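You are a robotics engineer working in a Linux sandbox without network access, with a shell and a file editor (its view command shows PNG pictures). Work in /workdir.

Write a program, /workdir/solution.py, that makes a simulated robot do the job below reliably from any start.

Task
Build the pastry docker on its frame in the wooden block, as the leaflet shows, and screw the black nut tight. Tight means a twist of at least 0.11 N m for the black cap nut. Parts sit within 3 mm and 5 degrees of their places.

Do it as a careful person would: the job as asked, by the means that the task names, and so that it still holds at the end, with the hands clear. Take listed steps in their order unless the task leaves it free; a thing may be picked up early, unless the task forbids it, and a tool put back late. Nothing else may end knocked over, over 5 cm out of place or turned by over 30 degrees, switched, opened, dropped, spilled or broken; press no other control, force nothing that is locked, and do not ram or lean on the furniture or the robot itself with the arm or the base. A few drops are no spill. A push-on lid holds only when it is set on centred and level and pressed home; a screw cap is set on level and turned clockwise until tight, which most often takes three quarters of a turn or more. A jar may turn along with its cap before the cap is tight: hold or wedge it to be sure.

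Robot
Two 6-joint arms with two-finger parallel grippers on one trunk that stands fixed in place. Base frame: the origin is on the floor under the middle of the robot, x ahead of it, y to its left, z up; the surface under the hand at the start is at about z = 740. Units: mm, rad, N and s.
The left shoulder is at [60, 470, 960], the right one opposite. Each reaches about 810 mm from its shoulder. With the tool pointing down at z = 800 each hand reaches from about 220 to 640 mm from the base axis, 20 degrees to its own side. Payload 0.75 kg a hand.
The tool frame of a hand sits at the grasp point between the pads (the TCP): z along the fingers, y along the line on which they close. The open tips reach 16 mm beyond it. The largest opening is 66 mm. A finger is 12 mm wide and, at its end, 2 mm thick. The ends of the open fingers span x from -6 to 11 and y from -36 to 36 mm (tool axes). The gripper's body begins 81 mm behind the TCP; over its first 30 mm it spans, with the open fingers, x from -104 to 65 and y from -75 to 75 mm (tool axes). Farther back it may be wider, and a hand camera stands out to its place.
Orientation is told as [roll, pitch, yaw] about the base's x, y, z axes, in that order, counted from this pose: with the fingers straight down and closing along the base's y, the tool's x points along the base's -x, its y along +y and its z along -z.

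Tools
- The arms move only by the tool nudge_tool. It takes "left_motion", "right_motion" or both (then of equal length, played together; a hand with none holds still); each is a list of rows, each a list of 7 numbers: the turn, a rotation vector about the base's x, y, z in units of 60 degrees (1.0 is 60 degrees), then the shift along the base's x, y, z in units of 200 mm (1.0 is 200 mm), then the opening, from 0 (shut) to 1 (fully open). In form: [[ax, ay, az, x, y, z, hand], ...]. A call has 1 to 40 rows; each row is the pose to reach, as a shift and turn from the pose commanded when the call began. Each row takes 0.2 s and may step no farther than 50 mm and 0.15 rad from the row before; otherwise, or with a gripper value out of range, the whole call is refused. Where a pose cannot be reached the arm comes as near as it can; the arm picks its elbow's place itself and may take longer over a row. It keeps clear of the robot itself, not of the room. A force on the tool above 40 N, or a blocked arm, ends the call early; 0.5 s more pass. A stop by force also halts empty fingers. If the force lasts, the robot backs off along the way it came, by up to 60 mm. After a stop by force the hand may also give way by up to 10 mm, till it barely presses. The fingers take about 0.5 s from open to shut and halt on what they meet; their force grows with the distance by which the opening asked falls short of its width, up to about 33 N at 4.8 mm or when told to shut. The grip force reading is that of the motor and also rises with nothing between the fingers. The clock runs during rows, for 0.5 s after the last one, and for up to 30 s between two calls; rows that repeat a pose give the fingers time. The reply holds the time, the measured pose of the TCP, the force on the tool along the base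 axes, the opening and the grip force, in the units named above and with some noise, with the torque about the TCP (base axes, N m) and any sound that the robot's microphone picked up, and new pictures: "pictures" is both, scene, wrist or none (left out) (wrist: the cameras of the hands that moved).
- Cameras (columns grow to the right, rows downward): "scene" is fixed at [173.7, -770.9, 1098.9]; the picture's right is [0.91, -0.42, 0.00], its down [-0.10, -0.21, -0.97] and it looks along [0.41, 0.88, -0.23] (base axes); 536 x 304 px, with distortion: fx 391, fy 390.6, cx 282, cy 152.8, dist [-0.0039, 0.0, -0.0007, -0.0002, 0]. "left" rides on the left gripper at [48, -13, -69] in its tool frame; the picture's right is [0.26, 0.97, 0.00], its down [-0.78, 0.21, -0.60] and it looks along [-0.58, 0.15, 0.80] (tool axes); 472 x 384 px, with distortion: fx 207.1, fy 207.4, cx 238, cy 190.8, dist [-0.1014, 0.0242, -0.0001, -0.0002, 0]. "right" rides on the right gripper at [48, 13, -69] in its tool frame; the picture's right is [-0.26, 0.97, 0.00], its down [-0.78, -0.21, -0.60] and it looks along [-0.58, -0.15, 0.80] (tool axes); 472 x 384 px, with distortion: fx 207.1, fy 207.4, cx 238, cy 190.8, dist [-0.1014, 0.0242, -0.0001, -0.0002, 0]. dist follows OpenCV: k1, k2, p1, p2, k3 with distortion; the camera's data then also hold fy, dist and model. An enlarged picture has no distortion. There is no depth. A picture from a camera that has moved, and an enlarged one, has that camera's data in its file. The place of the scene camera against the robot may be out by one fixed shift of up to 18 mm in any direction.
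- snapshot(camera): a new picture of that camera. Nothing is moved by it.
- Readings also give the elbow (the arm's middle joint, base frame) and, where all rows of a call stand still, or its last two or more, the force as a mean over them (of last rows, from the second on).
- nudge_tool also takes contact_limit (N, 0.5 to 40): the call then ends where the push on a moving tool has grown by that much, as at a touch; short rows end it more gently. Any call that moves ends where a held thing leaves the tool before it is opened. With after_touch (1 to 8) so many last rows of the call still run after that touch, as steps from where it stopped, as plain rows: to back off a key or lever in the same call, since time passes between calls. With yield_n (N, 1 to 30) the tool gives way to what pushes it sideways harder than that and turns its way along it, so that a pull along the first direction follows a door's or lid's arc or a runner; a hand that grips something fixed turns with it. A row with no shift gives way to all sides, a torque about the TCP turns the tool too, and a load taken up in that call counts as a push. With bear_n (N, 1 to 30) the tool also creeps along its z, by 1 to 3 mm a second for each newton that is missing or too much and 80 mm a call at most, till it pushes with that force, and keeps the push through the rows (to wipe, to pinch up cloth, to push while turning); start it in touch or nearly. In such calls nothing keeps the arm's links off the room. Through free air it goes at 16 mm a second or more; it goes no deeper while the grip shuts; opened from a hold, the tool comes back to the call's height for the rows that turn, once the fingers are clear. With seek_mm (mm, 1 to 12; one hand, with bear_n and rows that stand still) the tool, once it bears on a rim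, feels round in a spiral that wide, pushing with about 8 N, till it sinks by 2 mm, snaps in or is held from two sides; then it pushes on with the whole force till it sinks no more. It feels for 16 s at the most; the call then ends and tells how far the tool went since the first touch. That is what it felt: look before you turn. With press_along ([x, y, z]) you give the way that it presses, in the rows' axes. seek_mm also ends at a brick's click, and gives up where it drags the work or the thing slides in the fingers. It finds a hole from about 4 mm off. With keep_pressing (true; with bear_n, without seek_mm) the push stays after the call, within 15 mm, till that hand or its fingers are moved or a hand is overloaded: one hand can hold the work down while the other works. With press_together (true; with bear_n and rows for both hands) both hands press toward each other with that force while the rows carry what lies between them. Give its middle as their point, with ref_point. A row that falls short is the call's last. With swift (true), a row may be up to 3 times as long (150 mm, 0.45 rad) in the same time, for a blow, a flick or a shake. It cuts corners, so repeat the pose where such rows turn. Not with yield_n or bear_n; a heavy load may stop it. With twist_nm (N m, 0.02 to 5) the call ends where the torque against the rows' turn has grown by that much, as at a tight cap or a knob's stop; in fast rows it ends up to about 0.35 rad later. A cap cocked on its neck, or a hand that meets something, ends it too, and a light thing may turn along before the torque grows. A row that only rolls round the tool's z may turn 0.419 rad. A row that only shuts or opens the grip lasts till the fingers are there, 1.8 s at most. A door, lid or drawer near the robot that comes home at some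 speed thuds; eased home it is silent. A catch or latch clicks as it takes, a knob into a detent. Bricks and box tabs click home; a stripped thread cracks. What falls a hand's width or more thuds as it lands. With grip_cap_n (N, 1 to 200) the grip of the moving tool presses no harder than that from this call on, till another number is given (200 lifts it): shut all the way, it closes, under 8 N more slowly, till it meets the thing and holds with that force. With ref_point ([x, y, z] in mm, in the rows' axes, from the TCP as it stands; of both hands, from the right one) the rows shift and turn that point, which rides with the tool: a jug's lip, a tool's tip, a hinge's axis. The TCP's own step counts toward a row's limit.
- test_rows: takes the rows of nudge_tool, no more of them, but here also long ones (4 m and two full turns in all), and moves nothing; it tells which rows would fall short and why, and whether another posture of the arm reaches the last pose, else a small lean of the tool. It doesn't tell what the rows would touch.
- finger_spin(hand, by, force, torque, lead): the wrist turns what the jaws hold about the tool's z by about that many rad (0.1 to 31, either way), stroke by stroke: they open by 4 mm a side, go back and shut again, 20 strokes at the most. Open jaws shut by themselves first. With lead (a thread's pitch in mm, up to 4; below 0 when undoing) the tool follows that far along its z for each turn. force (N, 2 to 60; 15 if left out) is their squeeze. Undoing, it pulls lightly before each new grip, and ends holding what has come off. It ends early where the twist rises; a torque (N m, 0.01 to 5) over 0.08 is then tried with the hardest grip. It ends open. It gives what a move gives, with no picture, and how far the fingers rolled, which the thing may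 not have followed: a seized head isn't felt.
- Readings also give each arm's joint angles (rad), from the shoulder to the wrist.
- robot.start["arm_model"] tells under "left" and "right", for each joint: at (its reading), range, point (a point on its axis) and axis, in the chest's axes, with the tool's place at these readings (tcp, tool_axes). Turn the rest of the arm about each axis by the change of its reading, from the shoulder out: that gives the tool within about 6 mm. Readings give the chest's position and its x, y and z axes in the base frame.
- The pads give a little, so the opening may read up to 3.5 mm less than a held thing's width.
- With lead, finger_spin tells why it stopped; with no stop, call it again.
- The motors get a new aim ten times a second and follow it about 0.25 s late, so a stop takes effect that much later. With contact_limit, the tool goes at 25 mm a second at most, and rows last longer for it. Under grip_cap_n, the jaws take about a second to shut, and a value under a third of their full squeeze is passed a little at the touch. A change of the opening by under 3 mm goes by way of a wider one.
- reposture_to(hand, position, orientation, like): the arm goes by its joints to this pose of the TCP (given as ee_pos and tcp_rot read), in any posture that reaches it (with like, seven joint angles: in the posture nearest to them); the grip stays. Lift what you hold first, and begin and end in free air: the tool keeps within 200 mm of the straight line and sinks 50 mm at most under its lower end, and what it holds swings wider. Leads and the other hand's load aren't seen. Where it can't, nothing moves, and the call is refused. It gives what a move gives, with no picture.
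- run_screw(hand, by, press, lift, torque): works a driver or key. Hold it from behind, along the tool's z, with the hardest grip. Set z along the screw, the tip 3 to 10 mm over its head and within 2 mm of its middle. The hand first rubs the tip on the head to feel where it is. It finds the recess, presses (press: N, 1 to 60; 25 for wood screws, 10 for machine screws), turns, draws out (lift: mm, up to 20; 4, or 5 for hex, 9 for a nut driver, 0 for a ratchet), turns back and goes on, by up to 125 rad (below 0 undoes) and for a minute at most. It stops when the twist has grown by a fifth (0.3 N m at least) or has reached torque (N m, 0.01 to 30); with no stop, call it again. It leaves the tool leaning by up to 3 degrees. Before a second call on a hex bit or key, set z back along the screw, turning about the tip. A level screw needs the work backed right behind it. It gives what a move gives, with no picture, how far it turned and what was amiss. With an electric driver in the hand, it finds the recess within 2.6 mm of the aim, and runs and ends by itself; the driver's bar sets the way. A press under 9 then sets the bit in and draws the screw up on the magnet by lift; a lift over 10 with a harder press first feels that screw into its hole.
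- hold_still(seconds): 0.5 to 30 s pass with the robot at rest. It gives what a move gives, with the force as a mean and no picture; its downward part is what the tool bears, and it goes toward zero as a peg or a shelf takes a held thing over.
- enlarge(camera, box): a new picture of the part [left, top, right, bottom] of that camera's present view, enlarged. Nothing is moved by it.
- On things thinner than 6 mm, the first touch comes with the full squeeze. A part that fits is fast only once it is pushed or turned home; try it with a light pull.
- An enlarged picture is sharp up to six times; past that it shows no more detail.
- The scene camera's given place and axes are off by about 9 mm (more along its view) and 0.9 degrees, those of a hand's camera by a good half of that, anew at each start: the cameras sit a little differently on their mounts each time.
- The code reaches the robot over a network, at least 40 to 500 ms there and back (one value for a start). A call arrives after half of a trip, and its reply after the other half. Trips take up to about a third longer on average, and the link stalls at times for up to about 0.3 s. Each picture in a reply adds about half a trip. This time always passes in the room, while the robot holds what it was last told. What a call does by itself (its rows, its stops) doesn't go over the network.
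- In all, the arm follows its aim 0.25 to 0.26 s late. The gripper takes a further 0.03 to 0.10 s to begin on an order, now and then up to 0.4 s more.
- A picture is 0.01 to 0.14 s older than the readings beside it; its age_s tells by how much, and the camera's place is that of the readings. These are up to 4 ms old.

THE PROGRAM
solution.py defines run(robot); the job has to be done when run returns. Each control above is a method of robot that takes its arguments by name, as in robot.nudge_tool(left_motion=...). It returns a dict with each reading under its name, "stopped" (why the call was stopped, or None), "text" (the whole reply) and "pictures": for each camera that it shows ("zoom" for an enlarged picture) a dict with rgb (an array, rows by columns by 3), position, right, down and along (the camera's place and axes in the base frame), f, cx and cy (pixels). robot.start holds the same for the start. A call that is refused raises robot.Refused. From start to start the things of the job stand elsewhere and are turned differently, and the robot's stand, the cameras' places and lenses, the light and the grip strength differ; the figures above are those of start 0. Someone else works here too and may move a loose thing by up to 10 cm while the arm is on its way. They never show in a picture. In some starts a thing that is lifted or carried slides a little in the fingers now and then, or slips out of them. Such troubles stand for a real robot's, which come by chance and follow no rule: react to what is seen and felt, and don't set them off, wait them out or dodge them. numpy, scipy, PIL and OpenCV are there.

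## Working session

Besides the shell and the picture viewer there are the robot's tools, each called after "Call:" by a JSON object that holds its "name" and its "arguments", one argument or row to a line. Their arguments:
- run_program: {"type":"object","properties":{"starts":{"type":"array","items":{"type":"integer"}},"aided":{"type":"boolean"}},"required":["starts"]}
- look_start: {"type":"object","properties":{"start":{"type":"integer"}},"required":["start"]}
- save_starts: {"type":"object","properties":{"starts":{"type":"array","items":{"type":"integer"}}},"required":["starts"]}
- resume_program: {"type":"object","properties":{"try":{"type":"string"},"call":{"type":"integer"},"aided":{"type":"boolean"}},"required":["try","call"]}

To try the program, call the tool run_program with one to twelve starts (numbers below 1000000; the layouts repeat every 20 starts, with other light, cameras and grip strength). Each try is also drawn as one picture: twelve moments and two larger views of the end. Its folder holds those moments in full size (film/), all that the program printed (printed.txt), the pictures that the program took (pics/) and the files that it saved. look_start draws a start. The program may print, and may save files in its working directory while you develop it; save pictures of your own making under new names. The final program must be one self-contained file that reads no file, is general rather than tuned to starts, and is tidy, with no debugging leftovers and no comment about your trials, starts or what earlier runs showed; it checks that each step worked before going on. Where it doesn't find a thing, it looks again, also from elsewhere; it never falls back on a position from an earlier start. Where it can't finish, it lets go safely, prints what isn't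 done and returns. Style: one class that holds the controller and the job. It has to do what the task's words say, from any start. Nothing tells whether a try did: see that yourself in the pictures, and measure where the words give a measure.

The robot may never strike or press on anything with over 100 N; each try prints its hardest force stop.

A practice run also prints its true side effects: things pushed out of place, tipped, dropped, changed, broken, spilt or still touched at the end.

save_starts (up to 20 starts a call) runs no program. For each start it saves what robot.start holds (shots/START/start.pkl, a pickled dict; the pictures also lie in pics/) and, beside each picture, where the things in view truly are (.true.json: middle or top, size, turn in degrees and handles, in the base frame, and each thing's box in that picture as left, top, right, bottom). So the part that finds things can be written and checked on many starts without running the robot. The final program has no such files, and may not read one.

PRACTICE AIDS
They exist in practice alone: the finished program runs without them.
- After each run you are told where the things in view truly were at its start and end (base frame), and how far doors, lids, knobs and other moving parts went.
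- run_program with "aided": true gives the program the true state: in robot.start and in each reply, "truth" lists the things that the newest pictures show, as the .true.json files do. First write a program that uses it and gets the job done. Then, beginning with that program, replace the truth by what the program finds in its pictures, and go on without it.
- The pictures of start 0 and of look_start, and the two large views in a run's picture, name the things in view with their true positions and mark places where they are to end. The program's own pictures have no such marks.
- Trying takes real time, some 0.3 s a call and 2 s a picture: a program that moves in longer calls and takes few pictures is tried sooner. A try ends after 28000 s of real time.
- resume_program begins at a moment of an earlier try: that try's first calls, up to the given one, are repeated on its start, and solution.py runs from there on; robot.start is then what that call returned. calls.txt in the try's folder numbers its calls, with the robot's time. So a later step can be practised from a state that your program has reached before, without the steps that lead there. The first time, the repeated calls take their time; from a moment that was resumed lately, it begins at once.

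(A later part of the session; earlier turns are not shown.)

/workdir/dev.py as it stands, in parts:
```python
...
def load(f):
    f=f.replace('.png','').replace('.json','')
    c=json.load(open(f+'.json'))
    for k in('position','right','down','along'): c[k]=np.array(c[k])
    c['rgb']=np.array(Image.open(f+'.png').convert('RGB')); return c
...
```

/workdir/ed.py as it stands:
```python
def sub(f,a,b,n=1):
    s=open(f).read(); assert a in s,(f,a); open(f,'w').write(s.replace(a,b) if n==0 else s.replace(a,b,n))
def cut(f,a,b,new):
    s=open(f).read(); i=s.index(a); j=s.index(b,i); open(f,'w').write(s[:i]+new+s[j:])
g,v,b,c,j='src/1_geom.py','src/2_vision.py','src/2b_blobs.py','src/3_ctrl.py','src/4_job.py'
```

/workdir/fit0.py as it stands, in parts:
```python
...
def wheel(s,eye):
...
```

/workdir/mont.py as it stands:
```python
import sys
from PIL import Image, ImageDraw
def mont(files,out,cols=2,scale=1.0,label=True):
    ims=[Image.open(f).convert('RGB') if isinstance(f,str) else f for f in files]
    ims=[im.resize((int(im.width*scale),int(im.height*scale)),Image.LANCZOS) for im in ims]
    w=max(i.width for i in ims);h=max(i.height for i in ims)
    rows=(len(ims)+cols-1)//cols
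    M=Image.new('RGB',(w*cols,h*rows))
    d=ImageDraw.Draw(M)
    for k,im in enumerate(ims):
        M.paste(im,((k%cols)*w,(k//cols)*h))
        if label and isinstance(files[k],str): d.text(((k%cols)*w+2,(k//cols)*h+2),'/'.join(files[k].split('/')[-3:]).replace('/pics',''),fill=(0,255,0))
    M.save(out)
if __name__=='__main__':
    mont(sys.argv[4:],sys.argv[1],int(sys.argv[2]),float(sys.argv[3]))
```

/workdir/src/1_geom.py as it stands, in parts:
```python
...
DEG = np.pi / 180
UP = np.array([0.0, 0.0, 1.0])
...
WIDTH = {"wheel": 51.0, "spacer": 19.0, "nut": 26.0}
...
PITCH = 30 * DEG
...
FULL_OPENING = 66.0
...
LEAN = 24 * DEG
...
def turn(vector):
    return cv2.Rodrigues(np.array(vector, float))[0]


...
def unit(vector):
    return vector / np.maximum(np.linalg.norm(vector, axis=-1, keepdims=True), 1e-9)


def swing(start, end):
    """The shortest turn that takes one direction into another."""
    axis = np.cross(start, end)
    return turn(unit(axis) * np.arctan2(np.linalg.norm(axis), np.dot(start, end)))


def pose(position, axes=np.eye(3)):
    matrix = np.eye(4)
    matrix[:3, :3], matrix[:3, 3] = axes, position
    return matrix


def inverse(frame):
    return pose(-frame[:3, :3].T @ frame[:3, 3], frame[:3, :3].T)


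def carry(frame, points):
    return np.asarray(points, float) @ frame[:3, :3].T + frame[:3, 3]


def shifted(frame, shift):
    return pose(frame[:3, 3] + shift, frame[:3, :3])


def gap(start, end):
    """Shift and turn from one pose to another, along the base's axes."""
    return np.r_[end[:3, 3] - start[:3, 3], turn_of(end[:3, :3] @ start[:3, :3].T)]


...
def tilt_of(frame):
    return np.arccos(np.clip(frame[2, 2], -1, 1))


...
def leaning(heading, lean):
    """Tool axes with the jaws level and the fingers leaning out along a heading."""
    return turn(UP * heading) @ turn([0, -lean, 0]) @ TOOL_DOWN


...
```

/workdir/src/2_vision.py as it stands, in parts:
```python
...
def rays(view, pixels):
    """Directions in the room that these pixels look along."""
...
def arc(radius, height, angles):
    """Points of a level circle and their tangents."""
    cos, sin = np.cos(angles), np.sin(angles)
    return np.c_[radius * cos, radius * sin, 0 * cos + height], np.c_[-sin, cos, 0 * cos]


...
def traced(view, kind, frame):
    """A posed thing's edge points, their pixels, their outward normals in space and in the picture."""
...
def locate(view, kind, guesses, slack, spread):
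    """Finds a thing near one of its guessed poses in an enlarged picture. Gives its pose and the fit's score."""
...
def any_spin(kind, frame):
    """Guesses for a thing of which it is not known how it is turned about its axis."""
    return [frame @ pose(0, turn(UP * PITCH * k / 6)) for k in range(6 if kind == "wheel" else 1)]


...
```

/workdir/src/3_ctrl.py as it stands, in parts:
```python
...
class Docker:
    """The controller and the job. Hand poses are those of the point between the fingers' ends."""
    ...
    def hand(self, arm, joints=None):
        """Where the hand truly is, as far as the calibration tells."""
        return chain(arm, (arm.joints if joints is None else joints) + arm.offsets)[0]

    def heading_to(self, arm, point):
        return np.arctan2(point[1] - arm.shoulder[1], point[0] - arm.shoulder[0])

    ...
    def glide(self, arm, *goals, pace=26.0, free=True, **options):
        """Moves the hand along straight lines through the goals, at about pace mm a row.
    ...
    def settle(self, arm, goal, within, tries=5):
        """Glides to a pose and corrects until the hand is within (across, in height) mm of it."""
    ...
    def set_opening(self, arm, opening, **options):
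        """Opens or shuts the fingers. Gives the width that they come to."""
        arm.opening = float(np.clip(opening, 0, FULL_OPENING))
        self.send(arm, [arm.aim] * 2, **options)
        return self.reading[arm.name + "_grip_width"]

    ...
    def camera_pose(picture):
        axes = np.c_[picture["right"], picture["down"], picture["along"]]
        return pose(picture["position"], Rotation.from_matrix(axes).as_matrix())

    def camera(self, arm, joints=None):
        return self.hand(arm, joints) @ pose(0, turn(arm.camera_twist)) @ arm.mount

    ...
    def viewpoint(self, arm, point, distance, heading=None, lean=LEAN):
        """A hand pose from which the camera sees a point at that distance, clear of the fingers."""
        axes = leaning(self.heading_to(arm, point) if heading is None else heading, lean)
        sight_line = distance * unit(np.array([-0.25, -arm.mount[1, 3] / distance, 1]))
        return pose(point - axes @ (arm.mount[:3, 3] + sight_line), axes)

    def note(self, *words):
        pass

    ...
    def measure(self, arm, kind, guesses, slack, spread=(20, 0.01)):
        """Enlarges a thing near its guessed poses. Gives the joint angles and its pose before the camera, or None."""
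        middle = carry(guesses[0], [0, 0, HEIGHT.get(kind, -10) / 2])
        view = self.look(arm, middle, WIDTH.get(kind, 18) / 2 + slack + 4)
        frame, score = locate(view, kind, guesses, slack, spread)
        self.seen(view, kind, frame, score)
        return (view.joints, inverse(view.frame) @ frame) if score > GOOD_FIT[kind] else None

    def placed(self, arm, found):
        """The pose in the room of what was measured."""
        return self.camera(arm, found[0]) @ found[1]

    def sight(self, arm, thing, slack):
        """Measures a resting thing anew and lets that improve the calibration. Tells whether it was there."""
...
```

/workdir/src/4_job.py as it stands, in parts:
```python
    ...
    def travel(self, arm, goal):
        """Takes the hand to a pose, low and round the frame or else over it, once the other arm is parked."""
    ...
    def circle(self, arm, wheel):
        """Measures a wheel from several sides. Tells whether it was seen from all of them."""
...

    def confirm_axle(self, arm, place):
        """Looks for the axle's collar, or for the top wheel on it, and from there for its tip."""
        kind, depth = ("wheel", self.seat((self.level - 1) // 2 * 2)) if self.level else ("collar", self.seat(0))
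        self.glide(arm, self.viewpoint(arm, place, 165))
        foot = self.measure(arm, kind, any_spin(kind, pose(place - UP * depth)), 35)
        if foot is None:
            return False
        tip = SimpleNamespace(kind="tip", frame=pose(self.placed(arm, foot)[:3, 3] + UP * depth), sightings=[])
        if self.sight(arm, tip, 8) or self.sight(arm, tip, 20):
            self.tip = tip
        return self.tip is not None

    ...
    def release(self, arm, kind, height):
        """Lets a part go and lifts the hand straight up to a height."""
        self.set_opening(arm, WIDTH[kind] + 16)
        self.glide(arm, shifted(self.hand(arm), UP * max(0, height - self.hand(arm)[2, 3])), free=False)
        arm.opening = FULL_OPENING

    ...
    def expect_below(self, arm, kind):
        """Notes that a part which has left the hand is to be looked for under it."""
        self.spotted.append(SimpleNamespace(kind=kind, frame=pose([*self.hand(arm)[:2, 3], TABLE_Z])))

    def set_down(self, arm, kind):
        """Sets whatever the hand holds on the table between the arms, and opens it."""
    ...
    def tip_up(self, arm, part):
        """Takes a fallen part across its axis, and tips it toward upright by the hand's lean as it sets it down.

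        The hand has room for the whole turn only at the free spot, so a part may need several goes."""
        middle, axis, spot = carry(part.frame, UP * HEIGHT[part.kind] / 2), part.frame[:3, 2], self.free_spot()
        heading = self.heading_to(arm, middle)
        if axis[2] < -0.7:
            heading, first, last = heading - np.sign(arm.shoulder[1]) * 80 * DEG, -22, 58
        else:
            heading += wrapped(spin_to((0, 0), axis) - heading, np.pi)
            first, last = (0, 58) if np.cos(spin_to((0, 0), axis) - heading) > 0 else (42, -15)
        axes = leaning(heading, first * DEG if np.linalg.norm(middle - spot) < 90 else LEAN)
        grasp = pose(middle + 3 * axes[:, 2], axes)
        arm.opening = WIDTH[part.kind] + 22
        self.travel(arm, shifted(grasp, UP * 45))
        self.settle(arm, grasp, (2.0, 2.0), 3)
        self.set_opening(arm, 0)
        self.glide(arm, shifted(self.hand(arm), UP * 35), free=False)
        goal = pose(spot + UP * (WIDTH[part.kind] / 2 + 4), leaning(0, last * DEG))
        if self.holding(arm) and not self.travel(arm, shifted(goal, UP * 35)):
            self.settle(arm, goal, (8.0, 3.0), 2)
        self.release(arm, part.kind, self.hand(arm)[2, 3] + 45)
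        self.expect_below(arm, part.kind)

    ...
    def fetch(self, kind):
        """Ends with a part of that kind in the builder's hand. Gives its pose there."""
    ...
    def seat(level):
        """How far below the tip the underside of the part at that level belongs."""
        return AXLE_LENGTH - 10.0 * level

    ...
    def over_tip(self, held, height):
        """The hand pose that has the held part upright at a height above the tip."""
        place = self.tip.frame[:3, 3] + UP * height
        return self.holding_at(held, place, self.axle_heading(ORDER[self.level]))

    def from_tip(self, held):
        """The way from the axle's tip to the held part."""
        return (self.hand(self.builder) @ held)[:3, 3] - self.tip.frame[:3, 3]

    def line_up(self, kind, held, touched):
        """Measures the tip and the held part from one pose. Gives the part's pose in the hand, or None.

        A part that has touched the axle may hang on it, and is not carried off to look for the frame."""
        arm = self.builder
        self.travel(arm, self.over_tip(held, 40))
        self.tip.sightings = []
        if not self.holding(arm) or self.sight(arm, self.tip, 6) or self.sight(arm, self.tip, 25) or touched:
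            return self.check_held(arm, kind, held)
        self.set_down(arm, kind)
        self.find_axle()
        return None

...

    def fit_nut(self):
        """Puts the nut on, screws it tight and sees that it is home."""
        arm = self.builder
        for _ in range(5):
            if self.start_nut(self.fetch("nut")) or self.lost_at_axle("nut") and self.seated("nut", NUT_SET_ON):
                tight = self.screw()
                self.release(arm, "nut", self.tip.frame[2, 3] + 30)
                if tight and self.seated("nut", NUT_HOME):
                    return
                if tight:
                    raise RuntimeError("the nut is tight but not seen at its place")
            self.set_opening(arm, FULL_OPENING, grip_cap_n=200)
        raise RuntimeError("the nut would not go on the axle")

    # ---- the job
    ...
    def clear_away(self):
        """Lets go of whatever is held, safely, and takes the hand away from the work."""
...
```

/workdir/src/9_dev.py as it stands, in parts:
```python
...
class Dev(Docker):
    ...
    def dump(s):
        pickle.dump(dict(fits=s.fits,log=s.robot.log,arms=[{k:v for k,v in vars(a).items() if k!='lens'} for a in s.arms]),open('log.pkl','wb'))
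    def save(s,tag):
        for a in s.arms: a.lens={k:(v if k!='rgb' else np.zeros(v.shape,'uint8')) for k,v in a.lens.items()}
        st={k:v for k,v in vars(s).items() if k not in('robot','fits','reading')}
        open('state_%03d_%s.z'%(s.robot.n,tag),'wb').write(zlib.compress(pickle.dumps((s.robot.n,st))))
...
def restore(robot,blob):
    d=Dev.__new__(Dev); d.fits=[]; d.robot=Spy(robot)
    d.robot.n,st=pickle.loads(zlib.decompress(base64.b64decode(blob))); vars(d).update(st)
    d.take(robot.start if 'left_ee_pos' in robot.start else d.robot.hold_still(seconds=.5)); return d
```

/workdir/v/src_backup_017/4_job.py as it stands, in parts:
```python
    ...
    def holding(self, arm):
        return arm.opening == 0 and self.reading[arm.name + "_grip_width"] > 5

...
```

View /workdir/runs/029_start70/film.png

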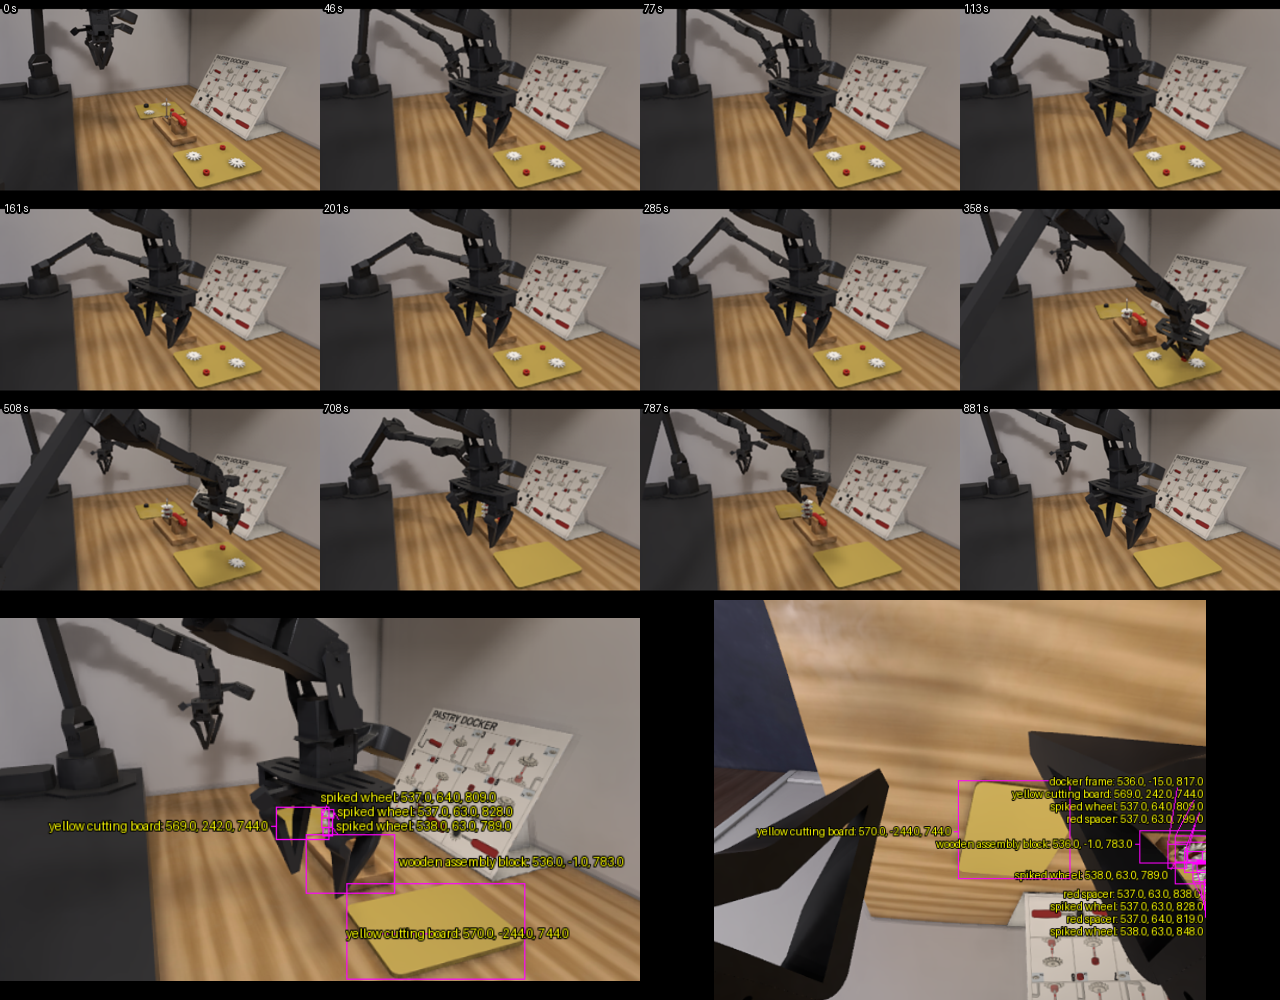

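```bash
cd /workdir/runs/029_start70/pics; python ../../../mont.py /workdir/m.png 4 0.36 405_zoom.png 407_zoom.png 408_zoom.png 413_zoom.png 415_zoom.png 416_zoom.png 421_zoom.png 423_zoom.png 426_zoom.png 430_zoom.png 433_zoom.png 436_zoom.png; python -c "
from PIL import Image; print(Image.open('/workdir/m.png').size)"; cat /workdir/src/9_dev.py
```

```text
(676, 411)

import pickle, time
from PIL import Image
np.set_printoptions(precision=2, suppress=True, linewidth=220)
LOG=[]
def log(*w):
    if not LOG: LOG.append(open('log.txt','w'))
    print(*w,file=LOG[0],flush=True)
class Spy:
    def __init__(s, robot):
        s.robot=robot; s.start=robot.start; s.Refused=robot.Refused; s.n=0; s.t=0; s.truth=robot.start.get('truth'); s.log=[]
    def __getattr__(s, name):
        def f(**k):
            r=getattr(s.robot,name)(**k); s.n+=1; s.t=r.get('time',s.t)
            if r.get('truth'): s.truth=r['truth']
            s.log.append((s.n,name,k,{a:b for a,b in r.items() if a not in('pictures','text')}))
            if r.get('stopped'): log('  [%d] STOPPED'%s.n,name,r['stopped'])
            extra=[l for l in r['text'].split('\n') if not l.startswith(('time','left_','right_','chest','left joints','right joints')) and 'it has an f' not in l and l.strip()] if name not in('snapshot',) else []
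            if extra: log('  [%d] %s:'%(s.n,name),' | '.join(extra)[:400])
            return r
        return f
class Dev(Docker):
    def __init__(s, robot):
        s.fits=[]
        super().__init__(Spy(robot))
    def note(s,*w):
        if w[0]=='=== LEVEL': s.save('level%d'%w[1])
        log('[%d %.0fs]'%(s.robot.n,s.robot.t),*[round(x,2) if isinstance(x,float) else x for x in w])
    def seen(s,view,kind,frame,score):
        s.note('seen',kind,frame[:3,3],'axis',np.degrees(frame[:2,2]),'score',float(score))
        if kind in WIDTH: s.true(kind,frame[:3,3])
        s.fits.append(dict(n=s.robot.n,kind=kind,frame=frame,score=score,cam=view.frame,joints=view.joints,f=view.f,centre=view.centre))
        im=np.clip(view.rgb,0,255).astype('uint8').copy(); Image.fromarray(im).save('raw_%03d.png'%s.robot.n)
        _,px,_,_,outer=traced(view,kind,frame)
        for u,o in zip(px,outer): cv2.circle(im,tuple(np.round(np.clip(u,-99,999)).astype(int)),0 if kind=='tip' else 1,(0,255,0) if o else (0,120,255),-1)
        cv2.putText(im,'%d %s %.2f'%(s.robot.n,kind,score),(4,376),0,.6,(255,255,255),1)
        Image.fromarray(im).save('fit_%03d_%s.jpg'%(s.robot.n,kind),quality=88)
    def from_tip(s,held):
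        w=super().from_tip(held); s.note('from tip',w); return w
    def dump(s):
        pickle.dump(dict(fits=s.fits,log=s.robot.log,arms=[{k:v for k,v in vars(a).items() if k!='lens'} for a in s.arms]),open('log.pkl','wb'))
    def save(s,tag):
        for a in s.arms: a.lens={k:(v if k!='rgb' else np.zeros(v.shape,'uint8')) for k,v in a.lens.items()}
        st={k:v for k,v in vars(s).items() if k not in('robot','fits','reading')}
        open('state_%03d_%s.z'%(s.robot.n,tag),'wb').write(zlib.compress(pickle.dumps((s.robot.n,st))))
    def true(s,kind,near=None):
        c=[t for t in (s.robot.truth or []) if kind in t['name']]
        if c:
            near=s.hand(s.builder)[:3,3] if near is None else near
            t=min(c,key=lambda t:np.linalg.norm(np.array(t['centre'])-near)); s.note('   TRUE',t['name'],t['centre'],'tilt',t.get('tilt'),'yaw',t.get('yaw'))
import zlib,base64
def restore(robot,blob):
    d=Dev.__new__(Dev); d.fits=[]; d.robot=Spy(robot)
    d.robot.n,st=pickle.loads(zlib.decompress(base64.b64decode(blob))); vars(d).update(st)
    d.take(robot.start if 'left_ee_pos' in robot.start else d.robot.hold_still(seconds=.5)); return d
```

View /workdir/m.png

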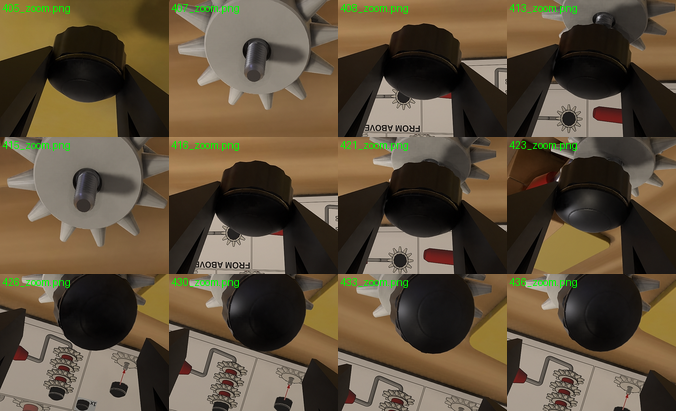

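```bash
cd /workdir/runs/029_start70/pics; python ../../../mont.py /workdir/m.png 3 0.9 413_zoom.png 421_zoom.png 423_zoom.png 426_zoom.png 433_zoom.png 436_zoom.png; cd /workdir; cat x8.py mk.sh; sed -n 70,103p runs/029_start70/calls.txt | paste - - - -
```

```text
def run(robot):
    d=Dev(robot)
    try: d.run()
    finally: d.dump()
#!/bin/bash
cat src/[1-8]*.py src/9_dev.py > solution.py
if [ -n "$2" ]; then echo "BLOB='$(base64 -w0 $2)'" >> solution.py; fi
cat $1 >> solution.py
python -c "import solution"
70 134.9 s nudge_tool	71 135.2 s enlarge	72 137.0 s nudge_tool	73 138.3 s nudge_tool
74 139.6 s nudge_tool	75 139.8 s enlarge	76 143.8 s nudge_tool	77 144.8 s reposture_to
78 146.1 s nudge_tool	79 147.4 s nudge_tool	80 151.0 s nudge_tool	81 151.2 s snapshot
82 151.8 s enlarge	83 156.7 s nudge_tool	84 158.2 s nudge_tool	85 159.6 s nudge_tool
86 160.9 s nudge_tool	87 162.3 s nudge_tool	88 164.5 s nudge_tool	89 165.4 s reposture_to
90 166.9 s nudge_tool	91 168.2 s nudge_tool	92 169.8 s nudge_tool	93 173.6 s nudge_tool
94 173.8 s snapshot	95 174.5 s enlarge	96 180.0 s nudge_tool	97 181.5 s nudge_tool
98 182.8 s nudge_tool	99 184.2 s nudge_tool	100 185.1 s nudge_tool	101 186.1 s reposture_to
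102 187.6 s nudge_tool	103 188.9 s nudge_tool		
```

View /workdir/m.png

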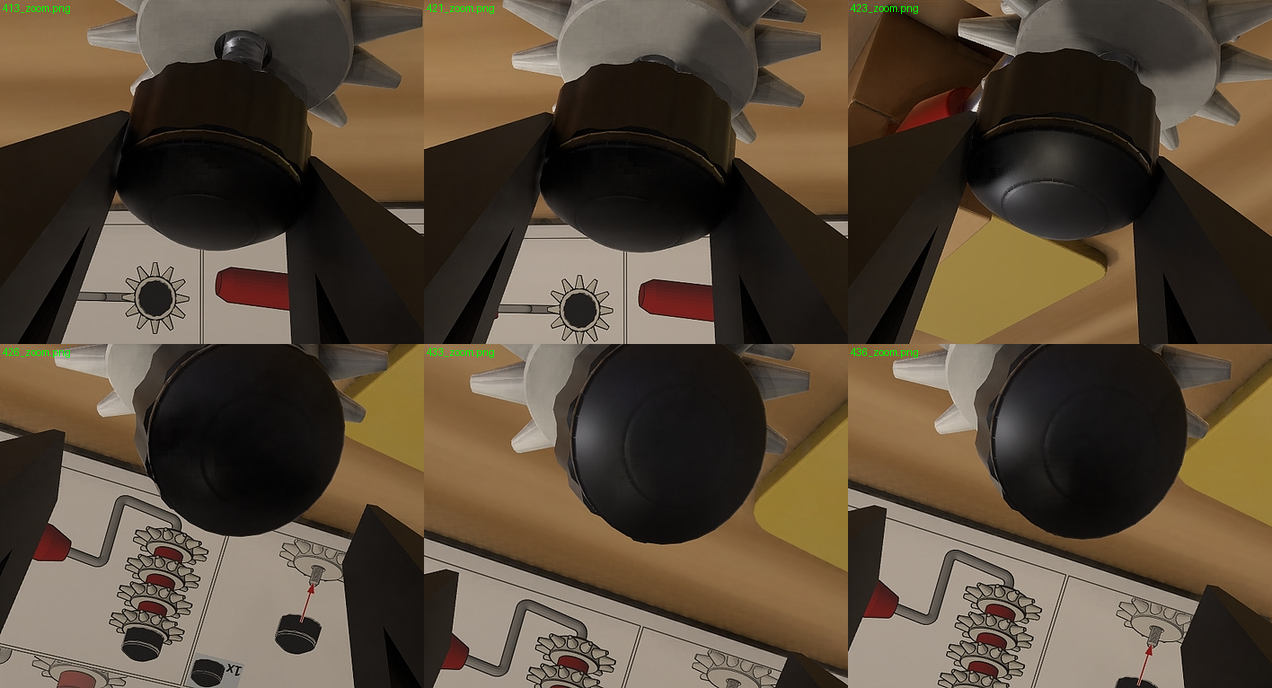

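```bash
cd /workdir; ./mk.sh x8.py; cat runs/029_start70/pics/421_zoom.json | cut -c1-600; for f in runs/0{17,18,20,21}_start*/log.txt; do [ -f $f ] && { echo "$f"; awk '/LEVEL 7/{f=1} f' $f | grep 'from tip' | grep -v nut | cut -d' ' -f5- | tr -s ' ' | tr '\n' ' ' | cut -c1-330; awk '/LEVEL 7/{f=1} f' $f | grep 'nut from tip' | head -2 | cut -d' ' -f6- | tr -s ' '| tr '\n' ' '; echo; }; done 2>/dev/null | head -90
```

```text
{"position": [458.8, 84.9, 934.2], "right": [0.2001, 0.9711, -0.13], "down": [0.5076, 0.0108, 0.8615], "along": [0.838, -0.2384, -0.4908], "f": 784.5, "cx": 263.2, "cy": 279.9, "age_s": 0.096}
runs/020_start20/log.txt
[ 0.11 -0.31 1.5 ] [ 0.01 -0.35 -2.6 ] [ 0.43 -0.35 -3.24] 
[-0.38 -2.06 -2.79] [ 2.61 0.61 -4.71] 
runs/020_start21/log.txt

runs/020_start22/log.txt
[-1.4 -1.77 4.11] [-0.34 -0.44 2.33] [ 0.59 0.16 -4.61] [ 1.93 0.65 -4.17] 
[ 0.71 -0.44 -3.99] [ 1.1 -0.6 -4.08] 
runs/020_start23/log.txt

runs/020_start24/log.txt
[ 0.14 -0.86 5.34] [ 0.34 -0.02 -2.97] [-0.68 0.06 -4.51] 
[-3.4 -0.59 -2.48] [ 1.97 0.72 -4.32] 
runs/020_start25/log.txt
[0.73 0.92 3.17] [-0.18 -0.18 1.1 ] [ 1.77 -0.12 -2.53] [ 2.66 1.02 -4.37] 
[ 0.56 -0.37 -3.13] [ 1.37 0.04 -3.61] 
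runs/020_start26/log.txt
[-1.48 0.03 1.53] [ 1.1 -1.84 4.21] [-0.11 0.62 3.65] [ 0.16 -0.23 -4.23] [ 0.08 -0.22 -4.19] 
[-1.04 -1.33 -3.3 ] [ 1.53 0.17 -4.11] 
runs/020_start27/log.txt
[-2.18 0.26 1.25] [-0.41 -1. 2.59] [ 0.06 -1.03 3.37] [0.24 0.01 3.28] [-0.34 -0.59 -2.83] [-1.16 -0.2 -3.03] 
[-1.47 -1.73 -2.54] [-0.47 0.68 -3.13] 
runs/020_start28/log.txt
[-0.54 -0.04 4.21] [ 2.72 0.91 -3.27] [ 2.95 0.42 -3.62] 
[ 1.2 -0.18 -1.97] [ 0.36 1.04 -2.68] 
runs/020_start29/log.txt
[-0.93 -0.8 2.6 ] [-0.39 -0.52 2.7 ] [ 0.66 0.21 -3.67] [ 1.06 0.56 -3.81] 
[-0.67 -0.98 -3. ] [ 0.64 1.74 -4.2 ] 
runs/020_start30/log.txt
[-0.01 -0.94 3.87] [0.61 0.46 2.37] [ 0.26 -0.37 -3.94] [-0.7 0.54 -3.81] 
[-0.37 -0.73 -3.62] [ 0.49 -0.32 -3.87] 
runs/020_start31/log.txt
[-0.78 -0.58 4.47] [0.14 0.52 3.88] [-1.25 1.01 -4.11] [ 0.39 1.34 -4.16] 
[-2.03 -0.35 -2.38] [-1.47 0.61 -3.1 ] 
runs/021_start21/log.txt
[ 0.51 -0.12 2.46] [ 0.88 -0.58 -4.55] [-0.99 -1.3 -4.59] 
[-2.04 -1.08 -2.94] [-0.37 -0.24 -3.56] 
runs/021_start23/log.txt
[1.03 0.73 4.33] [-0.62 -0.45 3.33] [ 1.2 -0.24 -4.08] [ 0.64 0.12 -4.38] 
[-1.59 -1.05 -2.56] [-2.56 1.6 -2.76] 
runs/021_start32/log.txt
[0.02 0.37 4.31] [ 0.31 -0.5 -3.36] [-0.14 0.32 -3.43] 
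[-0.54 -1.62 -2.77] [ 0.18 0.26 -3.57] 
runs/021_start33/log.txt
[ 1.03 -0.86 2.5 ] [ 0.41 -0.54 2.53] [ 3.97 -2.59 0.35] [-1.57 -2.63 0.35] [-2.38 -2.16 0.93] [-0.32 0.52 1.57] [ 0.98 -0.61 -3.56] [ 1.03 1.38 -2.88] 
[ 0.56 -1.25 -2.47] [ 0.33 -0.49 -3. ] 
runs/021_start34/log.txt
[0.67 0.12 3.08] [-0.07 -0.72 -3.81] [-1.17 0.43 -3.95] 
[-0.65 -0.91 -3.37] [-0.78 -0.58 -2.99] 
runs/021_start35/log.txt
[-1.1 0.75 1.63] [-1.04 0.57 0.53] [ 1.02 -0.66 3.85] [ 0.78 -0.31 3.04] [ 2.69 -0.88 -0.55] [-0.03 -0.65 -0.45] [ 0.51 -0.77 -0.67] [ 0.48 -0.26 3.79] [-0.31 -0.12 -4.11] [ 0.46 0.59 -4.19] 
[-1.73 -0.13 -2.33] [ 1.06 1.21 -3.82] 
runs/021_start36/log.txt
[-0.05 -0.14 3.59] [ 0.71 0.17 -3.52] [ 2.14 0.9 -3.96] 
[-2.57 0.08 -2.74] [-0.44 0.72 -2.76] 
runs/021_start37/log.txt
[-0.99 -0.28 1.91] [-0.97 -0.13 2.11] [ 0.03 -0.29 3. ] [-0.05 0.13 -4.09] [ 0.04 0.7 -4.57] 
[-2.1 -0.81 -2.7 ] [ 0.18 1.82 -3.36] 
runs/021_start38/log.txt
[ 0.45 -0.75 3.51] [ 2.14 -0.26 -2.69] [ 0.84 0.25 -3.39] 
[-0.22 -0.91 -2.78] [ 1.41 0.71 -3.32] 
runs/021_start39/log.txt
[-0.13 -0.55 2.35] [ 2.35 -1.3 -1.41] [-0.55 -0.29 -4.04] [-0.27 -0.36 -4.45] 
[-1.58 -0.72 -2.84] [-0.62 0.17 -3.19] 
```

Call:
{"name": "run_program", "arguments": {
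  "starts": [70],
  "aided": true
}}

```text
start 70: the program ran to its end; ended at 925 s after 459 calls; force stops 0; side effects: none; picture: runs/030_start70/film.png
truly, at the start (base frame, mm): spiked wheel middle [507.0, 209.0, 754.0], turned -97.0 degrees; red spacer middle [632.0, -197.0, 754.0], turned -92.0 degrees; spiked wheel middle [517.0, -202.0, 754.0], turned -80.0 degrees; red spacer middle [618.0, 191.0, 754.0], turned -97.0 degrees; spiked wheel middle [623.0, 278.0, 754.0], turned -77.0 degrees; red spacer middle [508.0, -290.0, 754.0], turned -92.0 degrees; spiked wheel middle [618.0, -286.0, 754.0], turned -85.0 degrees; black cap nut middle [520.0, 296.0, 757.0], turned -97.0 degrees; docker frame middle [536.0, -13.0, 817.0], turned -90.0 degrees; wooden assembly block middle [536.0, 0.0, 783.0], turned -90.0 degrees; yellow cutting board middle [569.0, 242.0, 744.0], turned -97.0 degrees
truly, at the end (base frame, mm): spiked wheel middle [539.0, 64.0, 789.0], turned -120.0 degrees; red spacer middle [540.0, 64.0, 839.0], turned -92.0 degrees; spiked wheel middle [540.0, 64.0, 829.0], turned -92.0 degrees; red spacer middle [539.0, 64.0, 799.0], turned -133.0 degrees; spiked wheel middle [539.0, 64.0, 809.0], turned -119.0 degrees; red spacer middle [539.0, 64.0, 819.0], turned -45.0 degrees; spiked wheel middle [540.0, 64.0, 849.0], turned -32.0 degrees; black cap nut middle [541.0, 64.0, 864.0], turned -103.0 degrees; yellow cutting board middle [569.0, 242.0, 744.0], turned -97.0 degrees; yellow cutting board middle [570.0, -244.0, 744.0], turned -92.0 degrees; docker frame middle [537.0, -14.0, 817.0], turned -92.0 degrees; wooden assembly block middle [537.0, -1.0, 783.0], turned -91.0 degrees
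The nut bears a twist of 0.28 N m.
The docker is built and its nut is tight.
```

```bash
cd /workdir; cat > t29.py <<'E'
from t12 import *
from PIL import Image
np.set_printoptions(precision=2,suppress=True)
D='runs/029_start70/pics/'
def V(n):
    f=D+'%d_zoom.png'%n
    j=json.load(open(f[:-3]+'json')); rgb=np.float32(Image.open(f).convert('RGB'))
    return SimpleNamespace(rgb=rgb,frame=Docker.camera_pose(j),f=j['f'],centre=np.array([j['cx'],j['cy']]),k1=0,k2=0)
def at(v,u,dist): return v.frame[:3,3]+rays(v,u)*dist
def draw(v,kind,F,n):
    im=np.uint8(v.rgb).copy()
    for u in traced(v,kind,F)[1]: cv2.circle(im,tuple(np.round(u).astype(int)),1,(0,255,0),-1)
    Image.fromarray(im).save('v/f%d.png'%n)
if __name__=='__main__':
  for n in (407,415):
    v=V(n); F,s=max((locate(v,'tip',[pose(at(v,(250,210),d))],8,(20,.05)) for d in (115,125,135,145,155)),key=lambda f:f[1]); print(n,'tip',F[:3,3],np.degrees(F[:2,2]),s); draw(v,'tip',F,n)
  for n in (408,413,416,421,423):
    v=V(n); F,s=locate(v,'nut',[pose(at(v,(240,120),100))],8,(20,.08)); print(n,'nut',F[:3,3],np.degrees(F[:2,2]),s,'in cam',carry(inverse(v.frame),F[:3,3])); draw(v,'nut',F,n)
  for n,u in ((413,(270,50)),(421,(260,80)),(423,(295,75))):
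    v=V(n); F,s=max((locate(v,'wheel',any_spin('wheel',pose(at(v,u,d)-10*UP)),6,(20,.08)) for d in (100,108,116)),key=lambda f:f[1]); print(n,'wheel top',carry(F,10*UP),np.degrees(F[:2,2]),s); draw(v,'wheel',F,n+1000)
E
python t29.py; python mont.py m.png 4 0.7 v/f415.png v/f416.png v/f421.png v/f423.png v/f413.png v/f1413.png v/f1421.png v/f1423.png; awk '/LEVEL 7/{f=1} f' runs/030_start70/log.txt | grep 'tip\|held' | head -22 | cut -c1-120
```

```text
407 tip [540.83  57.01 866.91] [1.14 0.29] 0.8302961713320889
415 tip [537.46  57.12 867.1 ] [-0.88  0.36] 0.8559921602764293
408 nut [541.65  54.35 906.39] [0.5  0.18] 0.6889893723783987 in cam [ -2.14 -17.85  99.58]
413 nut [540.49  55.35 867.3 ] [-2.38  4.2 ] 0.6608998226703741 in cam [ -2.28 -17.82 100.02]
416 nut [543.39  55.68 905.97] [0.26 0.15] 0.6969262430279706 in cam [ -2.16 -17.81  99.69]
421 nut [533.63  58.71 869.78] [-2.16 -0.72] 0.6470013164476858 in cam [ -2.08 -17.8  100.57]
423 nut [529.21  57.77 867.29] [0.43 0.09] 0.7502370468076381 in cam [ -1.97 -19.45 100.56]
413 wheel top [538.7   57.36 855.21] [-0.24  0.33] 0.3865337665594906
421 wheel top [538.12  57.13 855.14] [-0.44  0.12] 0.3270356460625324
423 wheel top [535.77  57.52 854.96] [ 0.37 -0.46] 0.335300792875052
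[300 565s] held [5.74 0.62 3.78] axis [-0.41 -0.02 -0.91] width 24.3
[302 569s] seen tip [538.8   65.2  865.35] axis [ 0.37 -0.23] score 0.71
[303 569s] held [5.78 0.66 3.75] axis [-0.41 -0.02 -0.91] width 24.3
[305 574s] from tip [-0.38 -0.86  2.4 ]
[306 576s] from tip [-1.46 -0.47  2.4 ]
[307 577s] from tip [-0.52 -0.85  2.59]
[308 578s] from tip [-0.61 -0.31  4.1 ]
[309 580s] from tip [ 3.27 -0.19  2.19]
[310 582s] from tip [ 2.94 -0.76  2.28]
[311 582s] held [5.89 0.65 3.63] axis [-0.41 -0.02 -0.91] width 24.3
[311 582s] from tip [ 2.79 -0.71  2.34]
[313 585s] seen tip [538.14  64.98 866.28] axis [-0.62 -0.24] score 0.74
[314 585s] held [5.8  0.62 3.72] axis [-0.41 -0.02 -0.91] width 24.3
[316 590s] from tip [ 0.7  -0.15  4.29]
[317 592s] from tip [ 4.93 -0.55  1.28]
[318 594s] from tip [-1.02 -0.49  1.36]
[319 594s] held [5.56 0.54 4.1 ] axis [-0.36  0.02 -0.93] width 24.3
[319 594s] from tip [-0.7  -0.73  1.12]
[321 597s] seen tip [536.69  65.4  866.96] axis [-1.65 -0.16] score 0.87
[322 597s] held [5.77 0.65 3.75] axis [-0.41 -0.02 -0.91] width 24.3
[324 602s] from tip [0.91 1.3  2.79]
[325 603s] from tip [2.07 0.57 4.  ]
```

View /workdir/m.png

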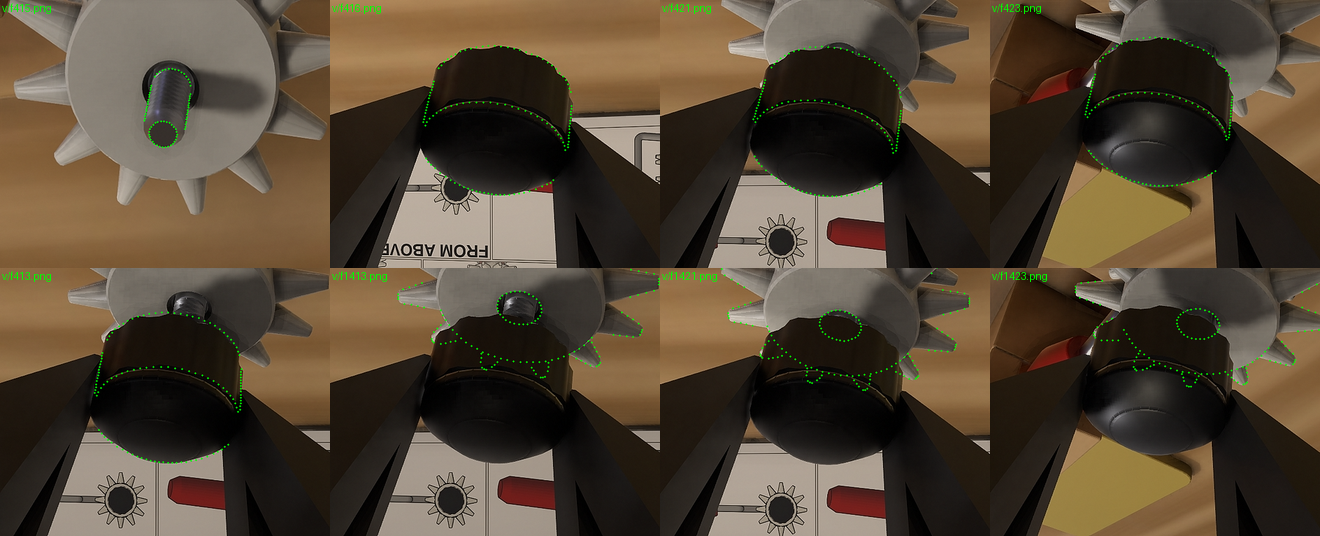

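```bash
cd /workdir/runs/029_start70/pics; ls | grep png | awk -F_ '$1>80 && $1<135' | tr '\n' ' '; F=$(ls | grep png | awk -F_ '$1>88 && $1<135' | head -8); python ../../../mont.py /workdir/m.png 4 0.7 $F; cat ../printed.txt; grep -n 'STOPPED' /workdir/runs/030_start70/log.txt | cut -c1-170
```

```text
081_zoom.png 084_left.png 085_zoom.png 086_zoom.png 090_zoom.png 094_zoom.png 101_left.png 102_zoom.png 117_left.png 118_zoom.png 131_left.png 132_zoom.png Not done: no nut was found within reach. Still to fit: nut.
443:  [446] STOPPED nudge_tool stopped in row 3 (left hand): the torque grew by the amount asked; the commanded pose is now the measured one
```

View /workdir/m.png

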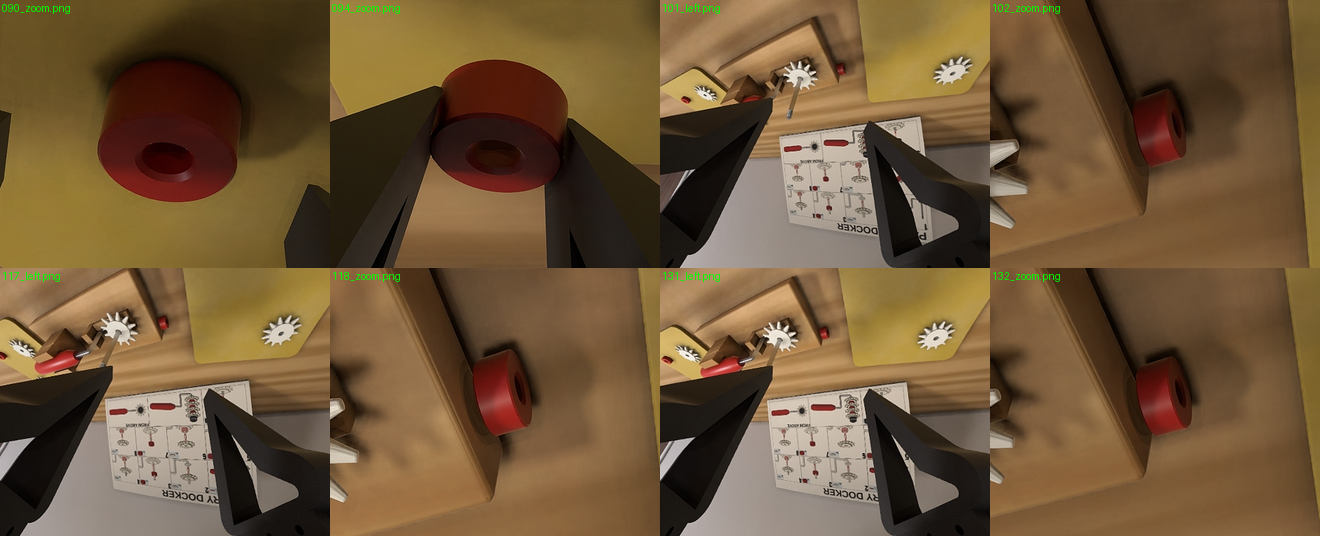

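```bash
cd /workdir; python - <<'E'
from ed import *
sub(j,'''        kind, depth = ("wheel", self.seat((self.level - 1) // 2 * 2)) if self.level else ("collar", self.seat(0))
        self.glide(arm, self.viewpoint(arm, place, 165))
''','''        kind, depth = self.landmark()
        self.glide(arm, self.viewpoint(arm, place, 165))
''')
sub(j,'''    def confirm_axle(self, arm, place):
        """Looks for the axle's collar, or for the top wheel on it, and from there for its tip."""
''','''    def landmark(self):
        """The top wheel on the axle, or else its collar, and how far below the tip that is."""
        return ("wheel", self.seat((self.level - 1) // 2 * 2)) if self.level else ("collar", self.seat(0))

    def confirm_axle(self, arm, place):
        """Looks for the axle's landmark, and from there for its tip."""
''')
sub(j,'''    def line_up(self, kind, held, touched):
''','''    def sight_tip(self):
        """Measures the tip anew. Tells whether it was there.

        The tip is too small to tell its distance well, so its height is taken from the top wheel."""
        arm, (kind, depth) = self.builder, self.landmark()
        self.tip.sightings = []
        if not (self.sight(arm, self.tip, 6) or self.sight(arm, self.tip, 25)):
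            return False
        tip, eye = self.tip.frame[:3, 3], self.camera(arm)[:3, 3]
        found = self.measure(arm, kind, any_spin(kind, pose(tip - UP * depth)), 6) if kind == "wheel" else None
        if found:
            rise = self.placed(arm, found)[2, 3] + depth - tip[2]
            self.tip.frame = shifted(self.tip.frame, (eye - tip) / (eye - tip)[2] * np.clip(rise, -8, 8))
            self.note("tip rise", self.level, float(rise), self.tip.frame[:3, 3])
        return True

    def line_up(self, kind, held, touched):
''')
sub(j,'''        self.tip.sightings = []
        if not self.holding(arm) or self.sight(arm, self.tip, 6) or self.sight(arm, self.tip, 25) or touched:
''','''        if not self.holding(arm) or self.sight_tip() or touched:
''')
sub(j,'''        grasp = pose(middle + 3 * axes[:, 2], axes)
        arm.opening = WIDTH[part.kind] + 22
        self.travel(arm, shifted(grasp, UP * 45))
        self.settle(arm, grasp, (2.0, 2.0), 3)
''','''        arm.opening = WIDTH[part.kind] + 22
        for short in (0, 6):
            grasp = pose(middle + 3 * axes[:, 2] - turn(UP * heading) @ [short, 0, 0], axes)
            self.travel(arm, shifted(grasp, UP * 45))
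            self.settle(arm, grasp, (2.0, 2.0), 3)
            if gap(grasp, self.hand(arm))[2] < 4:
                break
''')
sub(j,'''    def fit_nut(self):
''','''    def take_off_leaning_nut(self):
        """Looks for a nut that has tipped off the tip and leans on it, and takes that back to the table."""
        arm, tip = self.builder, self.tip.frame[:3, 3]
        axes = leaning(self.heading_to(arm, tip), LEAN)
        guesses = [pose(tip + 8 * out - 4 * UP, swing(UP, unit(UP + 0.6 * out)))
                   for out in arc(1, 0, np.arange(12) * PITCH)[0]]
        self.travel(arm, pose(tip + UP * 35, axes))
        found = self.measure(arm, "nut", guesses, 14, (10, 0.3))
        if found and tilt_of(self.placed(arm, found)) > 15 * DEG:
            self.settle(arm, pose(carry(self.placed(arm, found), UP * 6) + 2 * axes[:, 2], axes), (2.0, 2.0), 3)
            self.set_opening(arm, 0)
            self.glide(arm, shifted(self.hand(arm), UP * 30), free=False)
            self.set_down(arm, "nut")

    def fit_nut(self):
''')
sub(j,'''            self.set_opening(arm, FULL_OPENING, grip_cap_n=200)
        raise''','''            self.set_opening(arm, FULL_OPENING, grip_cap_n=200)
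            self.take_off_leaning_nut()
        raise''')
E
grep -n -A16 'def set_down' src/4_job.py
cat >> t29.py <<'E'
E
cat > t30.py <<'E'
from t29 import *
tip=np.array([537.5,57.1,867.])
guesses = [pose(tip + 8 * out - 4 * UP, swing(UP, unit(UP + 0.6 * out))) for out in arc(1, 0, np.arange(12) * PITCH)[0]]
for n in (426,430,433,436):
    v=V(n); F,s=locate(v,'nut',guesses,14,(10,.3)); print(n,F[:3,3]-tip,F[:3,2],np.degrees(tilt_of(F)),s); draw(v,'nut',F,n)
E
python t30.py; python mont.py m.png 4 0.7 v/f426.png v/f430.png v/f433.png v/f436.png; ls runs/030_start70/state* runs/021_start3[35]/state*7.z
```

```text
272:    def set_down(self, arm, kind):
273-        """Sets whatever the hand holds on the table between the arms, and opens it."""
274-        spot = self.free_spot()
275-        goal = pose(spot + UP * GRIP_HEIGHT[kind], leaning(self.heading_to(arm, spot), LEAN))
276-        if self.holding(arm):
277-            self.travel(arm, shifted(goal, UP * 30))
278-        for depth in (3, 8, 13):
279-            if not self.holding(arm):
280-                break
281-            self.glide(arm, shifted(goal, -UP * depth), pace=6, free=False)
282-            self.note("set down", gap(goal, self.hand(arm))[:3])
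283-            if gap(goal, self.hand(arm))[2] > 3 - depth:
284-                break
285-        self.release(arm, kind, max(TABLE_Z + 50, self.hand(arm)[2, 3] + 20))
286-        self.expect_below(arm, kind)
287-
288-    def tip_up(self, arm, part):
426 [-2.38  2.97 -2.8 ] [-0.67  0.13  0.73] 43.118681325291966 0.5609411486921619
430 [-2.46  2.79 -3.21] [-0.66  0.12  0.74] 42.32942202670666 0.5373379996083547
433 [-2.38  2.99 -3.45] [-0.63  0.1   0.77] 39.88393428601945 0.5282147763205675
436 [12.85  2.51 -7.11] [0.59 0.03 0.81] 36.09976412242792 0.525777561245462
runs/021_start33/state_444_level7.z
runs/021_start35/state_379_level7.z
runs/030_start70/state_068_level1.z
runs/030_start70/state_092_level2.z
runs/030_start70/state_115_level3.z
runs/030_start70/state_165_level4.z
runs/030_start70/state_206_level5.z
runs/030_start70/state_249_level6.z
runs/030_start70/state_289_level7.z
runs/030_start70/state_458_level8.z
```

View /workdir/m.png

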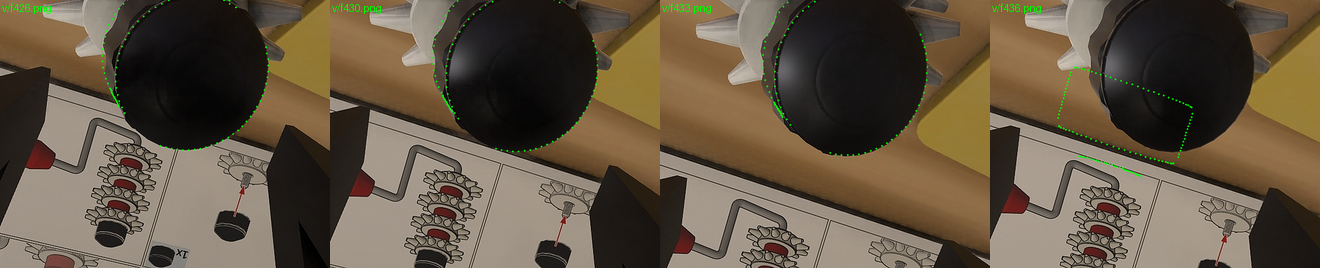

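```bash
cd /workdir; python - <<'E'
from ed import *
sub(j,'''        guesses = [pose(tip + 8 * out - 4 * UP, swing(UP, unit(UP + 0.6 * out)))
''','''        guesses = [pose(tip + 5 * out - 3 * UP, swing(UP, unit(UP + 0.85 * out)))
''')
E
cat > x13.py <<'E'
def run(robot):
    d=restore(robot,BLOB)
    try:
        a=d.builder
        d.note('EMPTY'); d.take_off_leaning_nut()
        for ang in (180,90,0,270,135,315):
            held=d.fetch('nut'); held=d.line_up('nut',held,False)
            if held is None: d.set_down(a,'nut'); continue
            off=turn(UP*ang*DEG)@[5.5,0,0]
            d.settle(a,shifted(d.over_tip(held,3),off),(1.2,1.2),3); d.glide(a,shifted(d.over_tip(held,-2),off),pace=3,free=False); d.from_tip(held)
            d.release(a,'nut',d.tip.frame[2,3]+30)
            d.note('LEAN',ang); d.take_off_leaning_nut(); d.note('AFTER'); d.expect_below(a,'nut')
        d.fit_nut(); d.clear_away()
    finally: d.dump()
E
./mk.sh x13.py runs/030_start70/state_289_level7.z
```

```text
(no output)
```

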